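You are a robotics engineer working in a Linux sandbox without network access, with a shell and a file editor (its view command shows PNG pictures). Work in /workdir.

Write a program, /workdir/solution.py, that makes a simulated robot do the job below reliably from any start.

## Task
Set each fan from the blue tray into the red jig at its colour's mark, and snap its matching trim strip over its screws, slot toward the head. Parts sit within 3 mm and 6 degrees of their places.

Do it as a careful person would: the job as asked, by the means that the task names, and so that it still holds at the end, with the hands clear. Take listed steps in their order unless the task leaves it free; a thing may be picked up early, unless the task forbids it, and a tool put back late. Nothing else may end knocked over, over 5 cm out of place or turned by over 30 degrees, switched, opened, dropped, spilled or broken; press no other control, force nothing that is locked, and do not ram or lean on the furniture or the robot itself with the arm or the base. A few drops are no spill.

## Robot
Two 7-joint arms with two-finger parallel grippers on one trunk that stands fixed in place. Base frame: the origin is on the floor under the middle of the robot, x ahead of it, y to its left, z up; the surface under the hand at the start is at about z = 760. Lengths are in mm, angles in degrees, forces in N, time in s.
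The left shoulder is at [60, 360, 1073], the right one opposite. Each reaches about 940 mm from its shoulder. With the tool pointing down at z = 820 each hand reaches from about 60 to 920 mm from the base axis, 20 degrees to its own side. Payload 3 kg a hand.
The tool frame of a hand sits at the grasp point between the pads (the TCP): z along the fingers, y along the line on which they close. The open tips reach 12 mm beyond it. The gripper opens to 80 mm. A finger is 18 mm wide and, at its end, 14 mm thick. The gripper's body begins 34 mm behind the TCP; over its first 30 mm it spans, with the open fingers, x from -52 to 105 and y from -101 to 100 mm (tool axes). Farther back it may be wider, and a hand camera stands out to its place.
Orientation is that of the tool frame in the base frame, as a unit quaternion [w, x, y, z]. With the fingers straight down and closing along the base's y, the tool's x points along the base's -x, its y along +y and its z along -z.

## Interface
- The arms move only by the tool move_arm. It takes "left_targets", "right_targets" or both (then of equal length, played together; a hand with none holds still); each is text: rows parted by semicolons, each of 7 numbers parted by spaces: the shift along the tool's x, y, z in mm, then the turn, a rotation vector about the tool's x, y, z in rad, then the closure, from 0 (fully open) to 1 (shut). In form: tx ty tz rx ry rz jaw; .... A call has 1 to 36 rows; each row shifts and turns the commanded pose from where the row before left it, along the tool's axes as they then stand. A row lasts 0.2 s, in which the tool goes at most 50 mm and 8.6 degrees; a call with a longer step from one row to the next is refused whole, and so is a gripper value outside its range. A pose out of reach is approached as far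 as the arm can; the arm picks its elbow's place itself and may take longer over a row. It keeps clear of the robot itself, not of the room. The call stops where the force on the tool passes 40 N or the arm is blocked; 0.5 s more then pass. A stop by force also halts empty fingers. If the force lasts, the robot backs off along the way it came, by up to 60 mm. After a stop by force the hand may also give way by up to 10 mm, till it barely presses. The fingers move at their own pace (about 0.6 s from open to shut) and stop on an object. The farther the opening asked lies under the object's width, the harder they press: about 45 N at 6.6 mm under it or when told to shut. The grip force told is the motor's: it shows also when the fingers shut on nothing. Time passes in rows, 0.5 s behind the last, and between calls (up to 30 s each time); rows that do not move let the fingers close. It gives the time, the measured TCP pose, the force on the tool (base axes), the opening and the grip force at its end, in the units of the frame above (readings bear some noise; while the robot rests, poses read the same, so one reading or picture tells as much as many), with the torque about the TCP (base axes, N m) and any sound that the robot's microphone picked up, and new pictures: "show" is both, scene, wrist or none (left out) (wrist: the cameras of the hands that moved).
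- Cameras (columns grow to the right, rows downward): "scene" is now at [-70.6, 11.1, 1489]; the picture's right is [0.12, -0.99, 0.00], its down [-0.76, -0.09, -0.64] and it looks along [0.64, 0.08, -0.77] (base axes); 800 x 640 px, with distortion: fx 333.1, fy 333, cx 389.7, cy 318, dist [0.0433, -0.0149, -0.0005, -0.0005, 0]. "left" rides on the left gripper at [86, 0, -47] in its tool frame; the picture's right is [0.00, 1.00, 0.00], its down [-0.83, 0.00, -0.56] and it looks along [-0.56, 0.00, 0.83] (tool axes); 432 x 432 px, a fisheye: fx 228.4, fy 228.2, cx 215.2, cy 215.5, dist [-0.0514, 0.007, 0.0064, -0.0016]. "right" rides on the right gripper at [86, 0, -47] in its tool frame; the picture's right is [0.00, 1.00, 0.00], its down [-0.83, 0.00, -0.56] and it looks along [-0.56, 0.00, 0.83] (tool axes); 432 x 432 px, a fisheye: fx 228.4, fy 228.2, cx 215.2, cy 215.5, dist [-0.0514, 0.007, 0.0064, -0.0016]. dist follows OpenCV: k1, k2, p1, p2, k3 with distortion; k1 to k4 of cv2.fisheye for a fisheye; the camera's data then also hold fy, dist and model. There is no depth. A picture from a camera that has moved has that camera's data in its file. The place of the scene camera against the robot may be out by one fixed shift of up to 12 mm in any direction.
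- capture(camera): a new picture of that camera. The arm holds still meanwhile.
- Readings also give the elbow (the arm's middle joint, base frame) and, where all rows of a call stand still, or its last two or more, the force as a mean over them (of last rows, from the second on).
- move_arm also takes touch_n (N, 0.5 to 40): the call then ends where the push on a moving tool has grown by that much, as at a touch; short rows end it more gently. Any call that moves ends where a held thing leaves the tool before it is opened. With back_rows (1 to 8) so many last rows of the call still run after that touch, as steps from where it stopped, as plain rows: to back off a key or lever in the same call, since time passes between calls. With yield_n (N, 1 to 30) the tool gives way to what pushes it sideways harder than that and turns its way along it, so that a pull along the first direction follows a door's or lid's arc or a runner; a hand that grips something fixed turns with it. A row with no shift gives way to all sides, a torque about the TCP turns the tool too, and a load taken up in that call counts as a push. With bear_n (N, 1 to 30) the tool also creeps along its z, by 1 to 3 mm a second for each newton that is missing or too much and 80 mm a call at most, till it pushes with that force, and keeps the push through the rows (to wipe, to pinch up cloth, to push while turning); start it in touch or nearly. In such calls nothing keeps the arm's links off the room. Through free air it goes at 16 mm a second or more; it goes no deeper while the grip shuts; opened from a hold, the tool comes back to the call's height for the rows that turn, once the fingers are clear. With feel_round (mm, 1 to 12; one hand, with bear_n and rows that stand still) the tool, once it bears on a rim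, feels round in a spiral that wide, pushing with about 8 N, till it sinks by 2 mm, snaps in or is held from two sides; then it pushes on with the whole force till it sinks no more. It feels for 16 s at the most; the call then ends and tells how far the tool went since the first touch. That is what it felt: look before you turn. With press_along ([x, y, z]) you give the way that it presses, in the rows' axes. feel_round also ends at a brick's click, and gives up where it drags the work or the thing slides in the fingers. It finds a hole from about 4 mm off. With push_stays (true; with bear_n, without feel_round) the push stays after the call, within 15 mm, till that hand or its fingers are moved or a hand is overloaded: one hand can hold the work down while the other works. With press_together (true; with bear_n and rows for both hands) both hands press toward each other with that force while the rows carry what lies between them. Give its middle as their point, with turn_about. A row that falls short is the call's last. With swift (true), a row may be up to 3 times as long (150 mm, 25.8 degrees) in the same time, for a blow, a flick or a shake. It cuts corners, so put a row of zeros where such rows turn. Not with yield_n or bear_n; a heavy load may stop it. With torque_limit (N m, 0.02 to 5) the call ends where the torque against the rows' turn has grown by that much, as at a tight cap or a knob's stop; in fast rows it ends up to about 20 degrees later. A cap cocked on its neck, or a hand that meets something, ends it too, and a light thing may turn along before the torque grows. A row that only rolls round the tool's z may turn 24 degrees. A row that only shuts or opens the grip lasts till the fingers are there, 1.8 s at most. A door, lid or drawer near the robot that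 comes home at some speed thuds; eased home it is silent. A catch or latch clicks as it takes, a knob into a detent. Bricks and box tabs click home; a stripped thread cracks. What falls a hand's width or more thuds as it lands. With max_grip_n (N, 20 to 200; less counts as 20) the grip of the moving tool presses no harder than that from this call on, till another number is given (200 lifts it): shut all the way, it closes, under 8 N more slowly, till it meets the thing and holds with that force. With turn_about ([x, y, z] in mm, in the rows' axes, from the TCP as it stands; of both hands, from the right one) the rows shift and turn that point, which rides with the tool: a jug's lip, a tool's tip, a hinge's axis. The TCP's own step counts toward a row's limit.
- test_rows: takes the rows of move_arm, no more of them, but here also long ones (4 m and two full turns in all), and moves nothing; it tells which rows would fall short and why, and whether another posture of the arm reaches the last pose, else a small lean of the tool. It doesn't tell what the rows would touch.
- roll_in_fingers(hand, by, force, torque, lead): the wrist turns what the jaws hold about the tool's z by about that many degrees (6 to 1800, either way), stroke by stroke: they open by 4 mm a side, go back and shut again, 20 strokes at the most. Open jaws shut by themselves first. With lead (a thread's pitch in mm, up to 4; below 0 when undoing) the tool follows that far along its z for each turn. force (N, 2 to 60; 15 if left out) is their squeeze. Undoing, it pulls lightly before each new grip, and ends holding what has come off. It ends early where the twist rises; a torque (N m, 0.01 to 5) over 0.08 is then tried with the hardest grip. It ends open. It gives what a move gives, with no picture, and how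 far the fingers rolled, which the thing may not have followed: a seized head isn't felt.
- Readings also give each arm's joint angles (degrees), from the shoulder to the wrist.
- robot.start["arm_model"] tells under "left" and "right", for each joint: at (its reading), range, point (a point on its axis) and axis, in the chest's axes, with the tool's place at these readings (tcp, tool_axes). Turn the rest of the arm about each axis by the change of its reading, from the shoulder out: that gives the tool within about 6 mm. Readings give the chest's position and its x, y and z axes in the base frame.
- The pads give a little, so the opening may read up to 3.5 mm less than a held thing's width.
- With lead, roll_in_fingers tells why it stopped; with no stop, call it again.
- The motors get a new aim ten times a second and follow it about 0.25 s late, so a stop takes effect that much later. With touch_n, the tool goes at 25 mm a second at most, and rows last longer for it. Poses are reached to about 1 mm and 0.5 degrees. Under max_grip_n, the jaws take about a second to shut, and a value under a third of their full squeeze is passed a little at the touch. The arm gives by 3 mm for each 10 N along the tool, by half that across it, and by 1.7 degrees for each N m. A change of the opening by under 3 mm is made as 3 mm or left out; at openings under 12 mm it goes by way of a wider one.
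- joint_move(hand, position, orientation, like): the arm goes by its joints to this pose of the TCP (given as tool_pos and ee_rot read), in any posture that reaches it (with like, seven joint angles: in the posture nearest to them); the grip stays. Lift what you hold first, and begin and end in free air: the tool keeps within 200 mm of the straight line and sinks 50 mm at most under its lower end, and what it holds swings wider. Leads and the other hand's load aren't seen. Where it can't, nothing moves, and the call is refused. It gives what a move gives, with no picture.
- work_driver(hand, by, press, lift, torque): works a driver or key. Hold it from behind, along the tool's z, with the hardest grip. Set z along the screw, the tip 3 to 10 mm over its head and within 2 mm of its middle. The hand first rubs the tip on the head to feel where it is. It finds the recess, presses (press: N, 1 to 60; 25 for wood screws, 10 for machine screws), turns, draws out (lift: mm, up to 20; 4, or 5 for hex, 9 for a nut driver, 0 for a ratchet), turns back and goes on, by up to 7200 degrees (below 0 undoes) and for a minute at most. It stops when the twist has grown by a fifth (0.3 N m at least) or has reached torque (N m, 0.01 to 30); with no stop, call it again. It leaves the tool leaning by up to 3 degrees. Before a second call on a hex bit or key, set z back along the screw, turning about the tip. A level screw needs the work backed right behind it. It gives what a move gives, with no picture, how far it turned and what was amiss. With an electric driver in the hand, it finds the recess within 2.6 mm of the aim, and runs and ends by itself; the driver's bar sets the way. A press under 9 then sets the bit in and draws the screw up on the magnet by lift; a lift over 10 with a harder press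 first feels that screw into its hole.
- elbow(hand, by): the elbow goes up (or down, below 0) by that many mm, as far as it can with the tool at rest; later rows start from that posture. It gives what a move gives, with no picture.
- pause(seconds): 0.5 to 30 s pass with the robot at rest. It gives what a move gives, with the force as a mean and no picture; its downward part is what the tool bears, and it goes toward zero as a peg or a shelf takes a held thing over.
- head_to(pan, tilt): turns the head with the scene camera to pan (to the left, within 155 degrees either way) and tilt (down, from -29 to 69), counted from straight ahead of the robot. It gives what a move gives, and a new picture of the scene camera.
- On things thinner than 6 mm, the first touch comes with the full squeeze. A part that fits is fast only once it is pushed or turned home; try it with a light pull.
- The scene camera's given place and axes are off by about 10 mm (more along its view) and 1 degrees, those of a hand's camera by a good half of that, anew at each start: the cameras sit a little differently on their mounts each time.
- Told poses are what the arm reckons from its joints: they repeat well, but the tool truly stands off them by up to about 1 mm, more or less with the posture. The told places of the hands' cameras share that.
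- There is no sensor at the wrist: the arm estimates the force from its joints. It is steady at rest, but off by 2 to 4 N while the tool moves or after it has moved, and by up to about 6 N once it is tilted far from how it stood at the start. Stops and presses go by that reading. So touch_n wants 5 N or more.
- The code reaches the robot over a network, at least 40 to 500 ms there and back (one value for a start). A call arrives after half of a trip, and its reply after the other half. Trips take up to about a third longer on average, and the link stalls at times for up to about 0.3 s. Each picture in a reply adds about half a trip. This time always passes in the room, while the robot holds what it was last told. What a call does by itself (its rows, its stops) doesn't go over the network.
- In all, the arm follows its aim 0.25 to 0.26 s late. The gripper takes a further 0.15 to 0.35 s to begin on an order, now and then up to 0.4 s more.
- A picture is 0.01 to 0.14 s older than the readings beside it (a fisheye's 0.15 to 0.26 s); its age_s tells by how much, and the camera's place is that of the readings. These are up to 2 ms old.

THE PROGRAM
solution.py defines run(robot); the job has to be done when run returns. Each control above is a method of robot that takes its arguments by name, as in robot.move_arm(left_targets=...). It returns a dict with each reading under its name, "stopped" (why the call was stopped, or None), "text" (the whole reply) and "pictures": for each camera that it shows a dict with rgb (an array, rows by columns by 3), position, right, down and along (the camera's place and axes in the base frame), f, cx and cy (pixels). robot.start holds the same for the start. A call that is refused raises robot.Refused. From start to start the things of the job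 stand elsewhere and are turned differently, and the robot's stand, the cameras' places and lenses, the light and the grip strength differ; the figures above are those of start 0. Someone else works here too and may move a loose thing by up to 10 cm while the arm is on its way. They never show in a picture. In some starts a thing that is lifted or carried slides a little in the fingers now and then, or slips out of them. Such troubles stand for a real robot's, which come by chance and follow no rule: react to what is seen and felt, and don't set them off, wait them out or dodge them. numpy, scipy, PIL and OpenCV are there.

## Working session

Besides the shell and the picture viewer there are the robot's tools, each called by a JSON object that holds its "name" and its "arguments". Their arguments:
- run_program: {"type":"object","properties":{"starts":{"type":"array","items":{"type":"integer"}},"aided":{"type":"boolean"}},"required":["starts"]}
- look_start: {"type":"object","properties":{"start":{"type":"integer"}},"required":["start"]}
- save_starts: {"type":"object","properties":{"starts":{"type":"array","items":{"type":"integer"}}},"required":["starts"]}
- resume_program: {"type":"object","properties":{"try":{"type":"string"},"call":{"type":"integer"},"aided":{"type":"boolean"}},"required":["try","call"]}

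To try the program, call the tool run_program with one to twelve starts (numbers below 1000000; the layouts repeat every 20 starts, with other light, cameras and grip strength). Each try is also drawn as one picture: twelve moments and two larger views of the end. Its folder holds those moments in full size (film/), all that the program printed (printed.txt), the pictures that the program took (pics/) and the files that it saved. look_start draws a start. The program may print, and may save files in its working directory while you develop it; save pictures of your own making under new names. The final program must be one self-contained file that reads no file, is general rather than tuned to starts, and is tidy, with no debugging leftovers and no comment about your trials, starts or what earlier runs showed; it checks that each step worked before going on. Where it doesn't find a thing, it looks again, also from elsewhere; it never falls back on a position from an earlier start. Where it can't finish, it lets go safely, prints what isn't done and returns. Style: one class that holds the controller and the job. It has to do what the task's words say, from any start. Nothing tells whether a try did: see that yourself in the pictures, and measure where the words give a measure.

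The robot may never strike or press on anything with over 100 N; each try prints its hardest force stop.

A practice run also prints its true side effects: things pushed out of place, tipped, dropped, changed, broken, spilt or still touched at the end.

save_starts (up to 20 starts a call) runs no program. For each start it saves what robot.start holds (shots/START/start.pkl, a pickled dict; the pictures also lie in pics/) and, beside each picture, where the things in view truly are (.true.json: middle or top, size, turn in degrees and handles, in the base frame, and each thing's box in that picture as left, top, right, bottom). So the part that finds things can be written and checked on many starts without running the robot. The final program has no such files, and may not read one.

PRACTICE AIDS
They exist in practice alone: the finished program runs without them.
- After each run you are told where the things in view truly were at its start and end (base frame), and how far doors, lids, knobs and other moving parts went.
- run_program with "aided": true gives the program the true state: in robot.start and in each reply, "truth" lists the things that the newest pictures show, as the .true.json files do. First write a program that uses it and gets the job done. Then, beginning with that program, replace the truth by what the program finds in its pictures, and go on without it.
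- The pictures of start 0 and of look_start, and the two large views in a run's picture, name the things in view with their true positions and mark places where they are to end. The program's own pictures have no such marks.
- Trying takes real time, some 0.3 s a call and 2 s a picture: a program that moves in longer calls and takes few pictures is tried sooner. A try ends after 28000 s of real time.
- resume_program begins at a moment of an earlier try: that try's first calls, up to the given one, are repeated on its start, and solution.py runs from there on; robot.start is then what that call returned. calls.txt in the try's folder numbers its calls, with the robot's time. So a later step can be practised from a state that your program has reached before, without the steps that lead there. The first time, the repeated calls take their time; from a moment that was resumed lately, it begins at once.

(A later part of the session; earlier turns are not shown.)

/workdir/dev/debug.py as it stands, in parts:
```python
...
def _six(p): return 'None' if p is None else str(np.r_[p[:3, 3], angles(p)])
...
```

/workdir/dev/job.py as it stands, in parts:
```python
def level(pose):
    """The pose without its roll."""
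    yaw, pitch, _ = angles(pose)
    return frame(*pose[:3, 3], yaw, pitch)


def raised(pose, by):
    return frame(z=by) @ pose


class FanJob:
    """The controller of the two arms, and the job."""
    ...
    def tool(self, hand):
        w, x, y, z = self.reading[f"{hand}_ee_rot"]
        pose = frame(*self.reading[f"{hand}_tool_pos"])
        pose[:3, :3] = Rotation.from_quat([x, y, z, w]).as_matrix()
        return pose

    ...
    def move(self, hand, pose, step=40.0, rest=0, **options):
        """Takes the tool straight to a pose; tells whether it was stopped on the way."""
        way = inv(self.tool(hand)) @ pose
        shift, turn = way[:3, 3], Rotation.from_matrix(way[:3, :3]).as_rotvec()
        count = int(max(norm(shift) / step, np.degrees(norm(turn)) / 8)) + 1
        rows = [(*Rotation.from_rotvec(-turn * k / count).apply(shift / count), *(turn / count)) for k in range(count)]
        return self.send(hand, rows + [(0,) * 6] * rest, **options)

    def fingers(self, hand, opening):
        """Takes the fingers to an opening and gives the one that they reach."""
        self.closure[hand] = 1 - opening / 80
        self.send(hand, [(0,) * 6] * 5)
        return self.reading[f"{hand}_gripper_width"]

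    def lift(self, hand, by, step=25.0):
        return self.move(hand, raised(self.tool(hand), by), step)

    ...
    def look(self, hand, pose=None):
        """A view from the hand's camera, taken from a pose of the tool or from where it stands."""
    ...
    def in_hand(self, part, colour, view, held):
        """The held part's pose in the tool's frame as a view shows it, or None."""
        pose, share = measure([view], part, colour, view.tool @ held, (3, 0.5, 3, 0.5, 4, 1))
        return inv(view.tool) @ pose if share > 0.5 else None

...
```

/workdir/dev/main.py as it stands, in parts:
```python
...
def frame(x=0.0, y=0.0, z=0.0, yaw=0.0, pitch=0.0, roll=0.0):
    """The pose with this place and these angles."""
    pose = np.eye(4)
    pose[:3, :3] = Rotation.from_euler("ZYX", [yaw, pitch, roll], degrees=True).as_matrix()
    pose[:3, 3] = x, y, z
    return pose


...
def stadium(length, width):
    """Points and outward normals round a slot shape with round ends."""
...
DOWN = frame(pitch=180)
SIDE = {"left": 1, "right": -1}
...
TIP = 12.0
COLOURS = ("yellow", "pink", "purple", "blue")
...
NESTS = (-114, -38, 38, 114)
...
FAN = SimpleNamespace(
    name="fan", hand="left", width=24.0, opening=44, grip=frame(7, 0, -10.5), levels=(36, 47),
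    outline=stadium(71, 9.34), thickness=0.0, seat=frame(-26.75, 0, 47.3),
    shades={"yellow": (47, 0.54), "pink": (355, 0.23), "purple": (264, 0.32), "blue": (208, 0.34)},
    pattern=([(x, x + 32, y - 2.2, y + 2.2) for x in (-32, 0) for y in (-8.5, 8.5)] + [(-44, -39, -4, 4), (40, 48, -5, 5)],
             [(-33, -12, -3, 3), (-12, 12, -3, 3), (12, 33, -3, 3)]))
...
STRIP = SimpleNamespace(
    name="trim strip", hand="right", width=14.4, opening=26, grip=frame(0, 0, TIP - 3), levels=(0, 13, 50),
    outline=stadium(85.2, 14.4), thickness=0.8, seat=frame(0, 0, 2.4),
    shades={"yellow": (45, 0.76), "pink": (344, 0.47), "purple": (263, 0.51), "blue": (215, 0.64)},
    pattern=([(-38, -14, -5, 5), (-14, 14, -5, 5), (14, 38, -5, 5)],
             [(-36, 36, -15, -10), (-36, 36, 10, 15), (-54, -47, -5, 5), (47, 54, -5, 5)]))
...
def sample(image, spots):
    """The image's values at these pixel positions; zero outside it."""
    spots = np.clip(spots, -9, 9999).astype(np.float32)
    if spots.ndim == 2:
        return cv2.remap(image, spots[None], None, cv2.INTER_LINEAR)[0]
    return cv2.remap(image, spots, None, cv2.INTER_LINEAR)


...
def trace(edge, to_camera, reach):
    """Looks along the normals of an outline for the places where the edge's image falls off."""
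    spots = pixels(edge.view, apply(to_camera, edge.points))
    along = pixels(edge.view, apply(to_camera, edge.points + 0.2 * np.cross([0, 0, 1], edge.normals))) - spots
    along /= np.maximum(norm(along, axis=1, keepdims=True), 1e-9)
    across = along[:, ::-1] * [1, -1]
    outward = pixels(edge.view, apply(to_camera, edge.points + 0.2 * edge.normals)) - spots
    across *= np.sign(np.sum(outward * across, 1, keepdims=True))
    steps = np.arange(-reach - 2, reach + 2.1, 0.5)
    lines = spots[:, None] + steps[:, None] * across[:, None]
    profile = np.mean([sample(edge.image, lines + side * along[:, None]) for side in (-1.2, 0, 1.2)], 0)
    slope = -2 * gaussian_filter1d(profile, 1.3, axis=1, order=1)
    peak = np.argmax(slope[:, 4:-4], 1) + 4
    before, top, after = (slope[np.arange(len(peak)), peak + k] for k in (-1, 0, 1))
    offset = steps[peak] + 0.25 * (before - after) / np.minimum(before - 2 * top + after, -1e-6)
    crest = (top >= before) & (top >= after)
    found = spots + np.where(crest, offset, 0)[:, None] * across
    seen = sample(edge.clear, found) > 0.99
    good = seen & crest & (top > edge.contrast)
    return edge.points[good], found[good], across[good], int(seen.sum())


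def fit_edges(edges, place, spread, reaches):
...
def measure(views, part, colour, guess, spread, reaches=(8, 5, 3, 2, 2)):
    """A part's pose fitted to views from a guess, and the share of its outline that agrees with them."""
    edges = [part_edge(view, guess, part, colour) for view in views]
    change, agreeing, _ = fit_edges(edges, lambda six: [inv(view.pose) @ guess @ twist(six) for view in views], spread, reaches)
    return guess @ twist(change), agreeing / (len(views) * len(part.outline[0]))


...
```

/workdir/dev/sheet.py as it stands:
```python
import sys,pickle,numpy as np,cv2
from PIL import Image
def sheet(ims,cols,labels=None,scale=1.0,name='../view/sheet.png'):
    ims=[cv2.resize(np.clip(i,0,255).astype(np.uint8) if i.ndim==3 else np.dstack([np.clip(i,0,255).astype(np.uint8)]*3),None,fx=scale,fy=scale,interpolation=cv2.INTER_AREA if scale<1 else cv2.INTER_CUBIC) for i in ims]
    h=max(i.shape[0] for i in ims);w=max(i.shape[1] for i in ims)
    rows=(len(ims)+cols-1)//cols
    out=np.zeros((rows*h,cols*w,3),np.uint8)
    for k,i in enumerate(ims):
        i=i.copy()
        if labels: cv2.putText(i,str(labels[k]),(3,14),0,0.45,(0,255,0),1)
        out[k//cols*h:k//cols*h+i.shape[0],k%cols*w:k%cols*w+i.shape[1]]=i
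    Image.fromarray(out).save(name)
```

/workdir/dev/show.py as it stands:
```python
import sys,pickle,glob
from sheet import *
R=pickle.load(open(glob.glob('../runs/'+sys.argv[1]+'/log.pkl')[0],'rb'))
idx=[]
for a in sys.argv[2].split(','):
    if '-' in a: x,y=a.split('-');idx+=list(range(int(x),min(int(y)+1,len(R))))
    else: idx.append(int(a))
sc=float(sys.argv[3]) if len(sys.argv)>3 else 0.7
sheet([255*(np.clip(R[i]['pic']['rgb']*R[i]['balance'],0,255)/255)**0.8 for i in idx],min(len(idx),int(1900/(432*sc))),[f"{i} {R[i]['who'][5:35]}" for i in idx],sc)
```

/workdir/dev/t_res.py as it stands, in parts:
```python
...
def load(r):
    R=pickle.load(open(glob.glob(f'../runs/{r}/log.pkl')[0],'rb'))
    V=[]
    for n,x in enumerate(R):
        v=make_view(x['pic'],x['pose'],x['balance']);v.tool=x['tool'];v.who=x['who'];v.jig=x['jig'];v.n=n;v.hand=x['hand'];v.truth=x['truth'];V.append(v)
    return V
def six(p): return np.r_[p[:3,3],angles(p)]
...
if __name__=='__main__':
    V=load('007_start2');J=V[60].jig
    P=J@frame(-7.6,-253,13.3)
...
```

View /workdir/view/sheet.png

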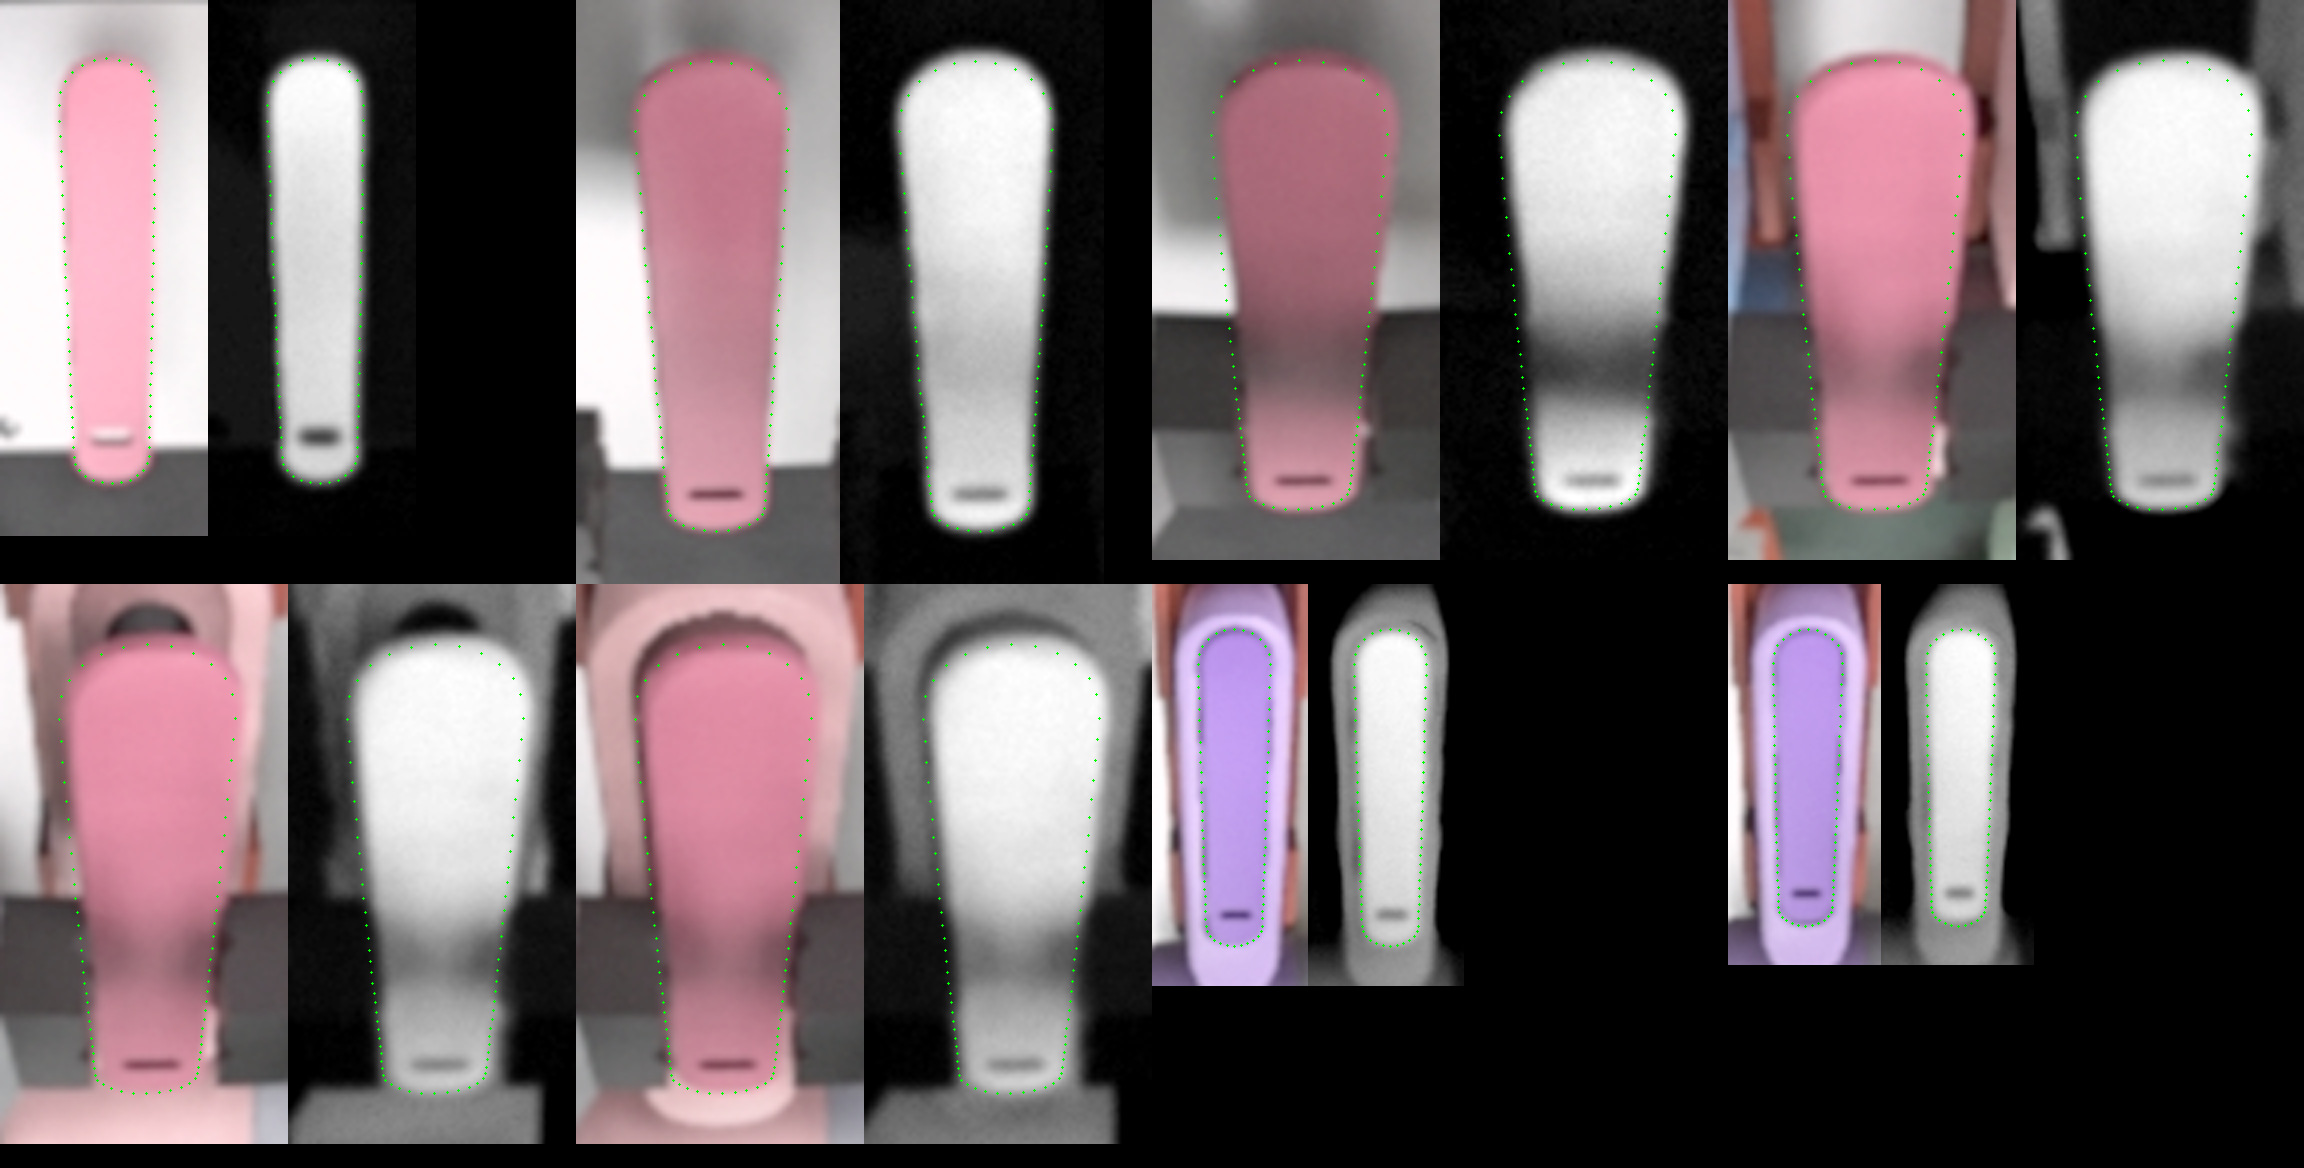

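```bash
cd /workdir/dev; python - <<'E'
s=open('main.py').read()
old=s[s.index("    slope = -2 * gaussian_filter1d"):s.index("    return edge.points[good]")]
new='''    slope = -2 * gaussian_filter1d(profile, 1.3, axis=1, order=1)
    height = profile - profile.min(1, keepdims=True)
    crests = (slope > np.roll(slope, 1, 1)) & (slope >= np.roll(slope, -1, 1)) & (slope > edge.contrast)
    peak = np.argmax((crests * slope * height)[:, 4:-4], 1) + 4
    before, top, after = (slope[np.arange(len(peak)), peak + k] for k in (-1, 0, 1))
    crest = crests[np.arange(len(peak)), peak]
    offset = steps[peak] + 0.25 * (before - after) / np.minimum(before - 2 * top + after, -1e-6)
    found = spots + np.where(crest, offset, 0)[:, None] * across
    seen = sample(edge.clear, found) > 0.99
    good = seen & crest
'''
s=s.replace(old,new).replace("thickness=0.8","thickness=2.2")
open('main.py','w').write(s)
E
cat > t_dim.py <<'E'
from t_res import *
import main
sets=[]
for r in ('007_start0','007_start2'):
    V=load(r);cols=iter(COLOURS)
    for i,v in enumerate(V):
        if v.who=='approach<take<lay_strip' and V[i+1].who==v.who:
            c=next(cols);sets.append((r,c,V[i:i+8]))
for L,W,T in ((85.2,14.4,2.2),(85.2,14.4,1.8),(85.6,14.4,2.2),(85.2,14.7,2.2)):
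    STRIP.outline=stadium(L,W);STRIP.thickness=T;print(L,W,T)
    out=[]
    for r,c,V in sets:
        J=V[0].jig;P=J@frame(-8,-209-44*COLOURS.index(c),13.3)
        a,sa=measure(V[:1],STRIP,c,P,(3,3,5,1,4,3))
        p,sp=measure(V[:2],STRIP,c,P,(3,3,5,1,4,3))
        held=inv(V[2].tool)@p;held[1,3]=0
        row=[six(inv(P)@a)[[0,2,4]],six(inv(P)@p)[[0,2,4]]]
        for k in (2,3,4):
            q,sq=measure([V[k]],STRIP,c,V[k].tool@held,(3,.5,3,.5,4,1))
            row.append(six(inv(V[k].tool@held)@q)[[0,2,4]] if sq>.5 else np.full(3,np.nan))
        out.append(np.concatenate(row))
        if (L,W,T)==(85.2,14.4,2.2):print(r[-1],c[:3],*row)
    print('mean',np.nanmean(out,0));print('std ',np.nanstd(out,0))
E
python t_dim.py
```

```text
85.2 14.4 2.2
0 yel [0.23 0.29 0.38] [ 0.48 -0.21 -0.  ] [-2.2   2.43  0.42] [-2.2   2.42  0.52] [-2.    2.09  0.39]
0 pin [0.09 0.14 0.46] [-0.4   1.15  0.77] [-1.    0.48 -0.48] [-1.25  0.62 -0.23] [-1.69  1.17  0.41]
0 pur [ 0.49 -1.1   0.2 ] [-0.42  0.7   0.51] [-0.85  1.07 -0.09] [-1.36  1.24  0.51] [-1.55  1.53  0.47]
0 blu [ 0.42 -0.27  0.67] [ 0.5  -0.65 -0.04] [-2.25  2.67  0.83] [-2.03  2.19  1.31] [-2.17  2.51  0.8 ]
2 yel [0.31 0.01 0.15] [ 0.18  0.24 -0.02] [ 0.88 -1.17 -0.59] [nan nan nan] [nan nan nan]
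2 pin [ 0.65 -0.65 -0.15] [ 0.83 -0.8  -0.58] [0.27 0.42 0.08] [-1.58  2.11  1.25] [-0.54  0.84  0.79]
2 pur [ 2.01 -3.04 -1.76] [ 1.06 -0.92 -0.64] [ 0.35 -0.06  0.1 ] [-0.55  0.71  0.9 ] [-0.97 -0.54  0.67]
2 blu [ 1.51 -1.79 -0.86] [ 1.44 -1.54 -0.94] [-0.36  0.77  0.38] [-1.16  1.41  1.55] [-0.5   0.73  0.77]
mean [ 0.72 -0.8  -0.11  0.46 -0.25 -0.12 -0.65  0.83  0.08 -1.45  1.53  0.83 -1.34  1.19  0.62]
std  [0.64 1.07 0.76 0.62 0.84 0.55 1.08 1.18 0.44 0.52 0.67 0.57 0.63 0.92 0.17]
85.2 14.4 1.8
mean [ 0.6  -0.76 -0.23  0.38 -0.35 -0.29 -0.86  0.98  0.16 -1.66  1.68  0.9  -1.41  1.21  0.62]
std  [0.65 1.09 0.77 0.63 0.86 0.56 1.08 1.18 0.45 0.52 0.71 0.6  0.67 0.98 0.17]
85.6 14.4 2.2
mean [ 0.98 -1.11  0.13  0.58 -0.27  0.12 -0.54  0.73 -0.03 -1.35  1.43  0.71 -1.23  1.07  0.48]
std  [0.64 1.07 0.76 0.62 0.84 0.55 1.07 1.16 0.43 0.52 0.68 0.57 0.72 0.96 0.16]
85.2 14.7 2.2
mean [ 0.98 -1.45 -0.89  0.53 -0.41 -0.49 -0.11  0.44 -0.06 -0.85  1.1   0.7  -0.52  0.57  0.42]
std  [0.62 1.06 0.78 0.6  0.83 0.53 1.15 1.24 0.46 0.54 0.69 0.57 0.66 0.91 0.17]
```

```bash
cd /workdir/dev; cat > state.py <<'E'
# usage: state.py run  -> prints python that restores the calibration of that run
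import sys,pickle,glob,numpy as np
R=pickle.load(open(glob.glob(f'../runs/{sys.argv[1]}/log.pkl')[0],'rb'))
S={}
for x in R: S[x['hand']]=dict(mount=(np.linalg.inv(x['tool'])@x['pose']).tolist(),jig=x['jig'].tolist(),balance=np.asarray(x['balance']).tolist())
print('_STATE =',S)
print('''
def _resume(robot):
    robot.start.setdefault("pictures", {})
    for h in SIDE: robot.start["pictures"].setdefault(h, dict(position=[0,0,0], right=[1,0,0], down=[0,1,0], along=[0,0,1]))
    j = FanJob(robot)
    for h, s in _STATE.items():
        j.mount[h] = np.array(s["mount"]); j.jig[h] = np.array(s["jig"]); j.balance[h] = np.array(s["balance"])
        j.closure[h] = float(np.clip(1 - robot.start[h + "_gripper_width"] / 80, 0, 1))
    j.nest = dict(zip(("purple", "yellow", "blue", "pink"), NESTS))
    return j
''')
E
grep -n "park" ../runs/007_start0/log.txt | cut -c1-100; sed -n '1,3p;128,134p' ../runs/007_start0/calls.txt | cut -c1-150
cat > exp1.py <<'E'
def run(robot):
    s = _resume(robot); hand = 'right'
    try:
      for colour, off in zip(COLOURS, OFFS):
        seat = s.seat(hand, colour)
        views = [s.look(hand, seat @ frame(x, 0, z) @ DOWN) for x, z in ((40, 60), (0, 30))]
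        fan, _ = measure(views, FAN, colour, seat, (2, 2, .3, 0.1, .2, 1))
        P = s.jig[hand] @ frame(-8, -209 - 44 * COLOURS.index(colour), 13.3)
        s.closure[hand] = 1 - 26 / 80
        views = [s.look(hand, P @ frame(x, 0, z) @ DOWN) for x, z in ((45, 55), (0, 25))]
        measure(views, STRIP, colour, P, (3, 3, 5, 1, 4, 3))
        P, _ = measure(views, STRIP, colour, P, (2, 2, .2, .1, .2, 2))
        s.move(hand, P @ STRIP.grip @ DOWN, step=5, touch_n=8); s.fingers(hand, 0)
        held = inv(s.tool(hand)) @ P; held[1, 3] = 0
        s.in_hand(STRIP, colour, s.look(hand), held)
        s.lift(hand, 90)
        goal = level(fan) @ STRIP.seat @ frame(*off)
        s.in_hand(STRIP, colour, s.look(hand, raised(goal, 14) @ inv(held)), held)
        s.move(hand, raised(goal, 2) @ inv(held), step=4, touch_n=8)
        print(colour, off, 'placed', _six(inv(fan) @ s.tool(hand) @ held), s.reading['right_contact_force'])
        s.look(hand)
        s.fingers(hand, 21)
        s.lift(hand, 15)
        def check(tag):
            views = [s.look(hand, seat @ frame(x, 0, z) @ DOWN) for x, z in ((40, 60), (0, 35))]
            p, sh = measure(views, STRIP, colour, fan @ frame(z=3.4), (3, 3, 3, 1, 3, 3))
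            print('   ', tag, _six(inv(fan) @ p), round(sh, 2))
        check('released')
        s.fingers(hand, 0)
        pressed = fan @ frame(-10, 0, TIP + 2.4) @ DOWN
        s.move(hand, raised(pressed, 8))
        s.move(hand, raised(pressed, -14), step=1.5, touch_n=28)
        print('    press', _six(inv(fan) @ s.tool(hand))[:3], s.reading.get('heard'))
        s.lift(hand, 30)
        check('pressed')
    finally: _pk.dump(_REC, open('log.pkl', 'wb'))
E
(cat main.py job.py debug.py; python state.py 007_start0; echo "OFFS=[(1.5,0),(-1.5,0),(0,1.6),(2.8,0)]"; cat exp1.py) > ../solution.py
```

```text
1:#1 t=2.1 l move<move<park [-58.3 399.4 252.5] F=[-0.2, -0.1, -0.4] w=80.0 err [-0.3 -0.6 -0.5 -0.1
21:#15 t=29.1 r move<move<park [ -83.4 -399.8  251.8] F=[-1.0, -1.0, -0.8] w=0.0 err [-0.5  0.7 -0.4
177:#133 t=224.4 l move<move<park [-83.6 399.6 253. ] F=[0.7, 0.9, -1.6] w=43.7 err [-1.6 -0.5  0.  
336:#256 t=396.2 r move<move<park [ -82.4 -399.7  254.8] F=[-1.6, 0.0, 0.2] w=0.0 err [ 0.5  0.8  2.
1 2.1 s move_arm
2 4.7 s move_arm
3 5.0 s capture
128 213.9 s capture
129 217.3 s move_arm
130 219.6 s move_arm
131 221.0 s move_arm
132 221.4 s capture
133 224.4 s move_arm
134 227.5 s move_arm
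```

{"name": "resume_program", "arguments": {"try": "007_start0", "call": 133, "aided": true}}

```text
start 0: the program ran to its end; ended at 442 s after 163 calls; force stops 0; side effects: none; picture: runs/008_start0/film.png
truly, at the start (base frame, mm): pink tray fan middle [502.0, 347.0, 789.0], turned 1.0 degrees; blue tray fan middle [499.0, 495.0, 789.0], turned 1.0 degrees; yellow tray fan middle [504.0, 273.0, 789.0], turned 1.0 degrees; purple tray fan middle [500.0, 421.0, 789.0], turned 1.0 degrees; pink trim strip middle [495.0, -253.0, 777.0], turned 0.0 degrees; blue trim strip middle [495.0, -341.0, 777.0], turned 0.0 degrees; yellow trim strip middle [495.0, -209.0, 777.0], turned 0.0 degrees; purple trim strip middle [495.0, -297.0, 777.0], turned 0.0 degrees; carton flap middle [777.0, -110.0, 950.0], turned to -0.0 degrees (shut 0.0, open 150.0); trim strip middle [715.0, 315.0, 801.0], turned 0.0 degrees; trim strip middle [715.0, 140.0, 801.0], turned 0.0 degrees; fan carton middle [780.0, -110.0, 855.0], turned -90.0 degrees; finished hand fan middle [726.0, 315.0, 783.0], turned 0.0 degrees; fan tray middle [502.0, 384.0, 767.0], turned -89.0 degrees; finished hand fan middle [726.0, 140.0, 783.0], turned 0.0 degrees; batch card middle [720.0, -270.0, 760.0], turned -90.0 degrees
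truly, at the end (base frame, mm): pink tray fan middle [518.0, 114.0, 797.0], turned 0.0 degrees; blue tray fan middle [519.0, 38.0, 797.0], turned 0.0 degrees; yellow tray fan middle [518.0, -38.0, 797.0], turned 0.0 degrees; purple tray fan middle [518.0, -114.0, 797.0], turned 0.0 degrees; pink trim strip middle [477.0, 114.0, 813.0], turned 0.0 degrees; blue trim strip middle [481.0, 39.0, 814.0], turned 0.0 degrees; yellow trim strip middle [477.0, -38.0, 813.0], turned 0.0 degrees; purple trim strip middle [477.0, -114.0, 813.0], turned 0.0 degrees; trim strip middle [715.0, 140.0, 801.0], turned 0.0 degrees; fan tray middle [502.0, 384.0, 767.0], turned -89.0 degrees; finished hand fan middle [726.0, 140.0, 783.0], turned 0.0 degrees; fan carton middle [780.0, 0.0, 855.0], turned -90.0 degrees; fan carton middle [780.0, -110.0, 855.0], turned -90.0 degrees; carton flap middle [777.0, -110.0, 950.0], turned to -0.0 degrees (shut 0.0, open 150.0); fan head middle [814.0, 140.0, 788.0], turned to 0.0 degrees (shut 0.0, open 80.0); trim strip middle [715.0, 315.0, 801.0], turned 0.0 degrees
truly, parts that move: carton flap turns from 0 (shut) to 150 (open) degrees: -0 at the start, -0 to 125 on the way, -0 at the end; carton flap turns from 0 (shut) to 150 (open) degrees: -0 at the start, -0 to -0 on the way, -0 at the end; carton flap turns from 0 (shut) to 150 (open) degrees: 125 at the start, 125 to 125 on the way, 125 at the end; fan head turns from 0 (shut) to 80 (open) degrees: 0 at the start, 0 to 0 on the way, 0 at the end; top pedestal drawer slides from 0 (shut) to 455 (open) mm: 0 at the start, 0 to 0 on the way, 0 at the end; fan impeller turns from 0 (shut) to 360 (open) degrees: 0 at the start, 0 to 0 on the way, 0 at the end; fan head turns from 0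 (shut) to 80 (open) degrees: 0 at the start, 0 to 0 on the way, 0 at the end; fan head turns from 0 (shut) to 80 (open) degrees: 0 at the start, 0 to 0 on the way, 0 at the end
yellow (1.5, 0) placed [ 0.85  0.54  4.86 -0.12  0.44  0.46] [-4.7, -2.2, 1.7]
    released [0.64 0.58 3.71 0.05 0.89 0.21] 0.89
    press [   snap
    pressed [ 0.37  0.73  2.95 -0.01  1.04 -0.3 ] 0.84
pink (-1.5, 0) placed [-0.84  0.17  5.62 -0.14  0.15  0.22] [-0.2, -0.6, 1.4]
    released [-0.59  0.13  4.16  0.11  0.78 -0.51] 0.98
    press [   snap
    pressed [-0.56 -0.03  3.54  0.33  1.53  0.08] 0.86
purple (0, 1.6) placed [ 1.    1.03  5.26 -0.15  0.11 -0.12] [-0.5, -0.4, 3.1]
    released [ 0.1   0.62  3.8   0.68  0.94 -0.25] 0.97
    press [   snap
    pressed [-0.39  0.6   2.79  0.49  1.75 -0.13] 0.83
blue (2.8, 0) placed [ 3.67 -0.29  5.33  0.08 -0.1   0.21] [1.5, -0.9, 4.6]
    released [ 3.15  0.78  5.62 -0.3  -0.49 -0.39] 0.97
    press [   None
    pressed [ 4.21  1.21  4.4   0.07 -0.78 -0.47] 0.78
```

```bash
cd /workdir; grep measure runs/008_start0/log.txt | grep -v check | cut -c1-170; cd dev; python show.py 008_start0 37-43 0.62
```

```text
  measure  fan yellow [0, 1] pose [-25.89 -38.19  47.72   0.04   0.22  -0.  ] vs guess [ 0.86 -0.19  0.42  0.04  0.22 -0.  ] 0.87
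  measure  strip yellow [2, 3] pose [  -8.25 -208.52   14.26   -0.04    0.53   -0.26] vs guess [-0.25  0.48  0.96 -0.04  0.53 -0.26] 0.99
  measure  strip yellow [2, 3] pose [  -8.07 -208.48   13.68   -0.08    0.08   -0.  ] vs guess [-0.07  0.52  0.38 -0.08  0.08 -0.  ] 0.97
  measure in_hand strip yellow [4] pose [  -9.23 -208.53   15.21   -0.02    0.42   -0.25] vs guess [-1.15  0.61  1.53  0.06  0.34 -0.25] 0.91
  measure in_hand strip yellow [5] pose [-26.08 -37.37  65.76   0.13   0.84  -0.14] vs guess [-1.05  0.77  1.19  0.21  0.76 -0.14] 0.75
  measure  fan pink [11, 12] pose [-25.92 114.56  47.72  -0.44  -0.01  -0.  ] vs guess [ 0.83  0.56  0.42 -0.44 -0.01 -0.  ] 0.85
  measure  strip pink [13, 14] pose [  -7.98 -252.53   13.84    0.      0.51   -0.31] vs guess [ 0.02  0.47  0.54  0.    0.51 -0.31] 0.97
  measure  strip pink [13, 14] pose [  -7.88 -252.53   13.49   -0.      0.14   -0.01] vs guess [ 0.12  0.47  0.19 -0.    0.14 -0.01] 0.96
  measure in_hand strip pink [15] pose [  -8.89 -252.08   14.4     0.66    0.03   -0.23] vs guess [-1.01  0.65  0.91  0.66 -0.11 -0.22] 0.96
  measure in_hand strip pink [16] pose [-29.25 114.37  65.4   -0.02   0.63  -0.03] vs guess [-1.91  0.64  1.76  0.56  0.6  -0.26] 0.76
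  measure  fan purple [22, 23] pose [ -26.31 -114.16   47.79   -0.22    0.08   -0.  ] vs guess [ 0.44 -0.16  0.49 -0.22  0.08 -0.  ] 0.78
  measure  strip purple [24, 25] pose [  -8.   -296.43   13.89    0.01    0.37   -0.19] vs guess [-0.    0.57  0.59  0.01  0.37 -0.19] 1.0
  measure  strip purple [24, 25] pose [  -7.92 -296.41   13.54   -0.03    0.07   -0.  ] vs guess [ 0.08  0.59  0.24 -0.03  0.07 -0.  ] 0.98
  measure in_hand strip purple [26] pose [  -8.81 -296.59   14.35    0.24    0.17   -0.18] vs guess [-0.89  0.64  0.81  0.26  0.1  -0.17] 0.91
  measure in_hand strip purple [27] pose [ -27.15 -111.68   65.72   -0.08    0.34    0.42] vs guess [-1.5   0.58  1.16  0.18  0.5  -0.14] 0.89
  measure  fan blue [33, 34] pose [-25.99  37.69  47.27  -0.19  -0.11   0.  ] vs guess [ 0.76 -0.31 -0.03 -0.19 -0.11  0.  ] 0.87
  measure  strip blue [35, 36] pose [  -8.33 -340.53   13.96    0.02    0.32   -1.01] vs guess [-0.33  0.47  0.66  0.02  0.32 -1.01] 1.0
  measure  strip blue [35, 36] pose [  -8.2  -340.53   13.64   -0.      0.13   -0.02] vs guess [-0.2   0.47  0.34 -0.    0.13 -0.02] 0.99
  measure in_hand strip blue [37] pose [  -9.5  -339.66   15.01   -0.26    0.67   -0.19] vs guess [-1.3   0.61  1.36 -0.26  0.54 -0.18] 0.93
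  measure in_hand strip blue [38] pose [-25.49  38.36  65.57  -0.15   0.78   0.06] vs guess [-1.85  0.6   1.76 -0.04  1.   -0.15] 0.76
```

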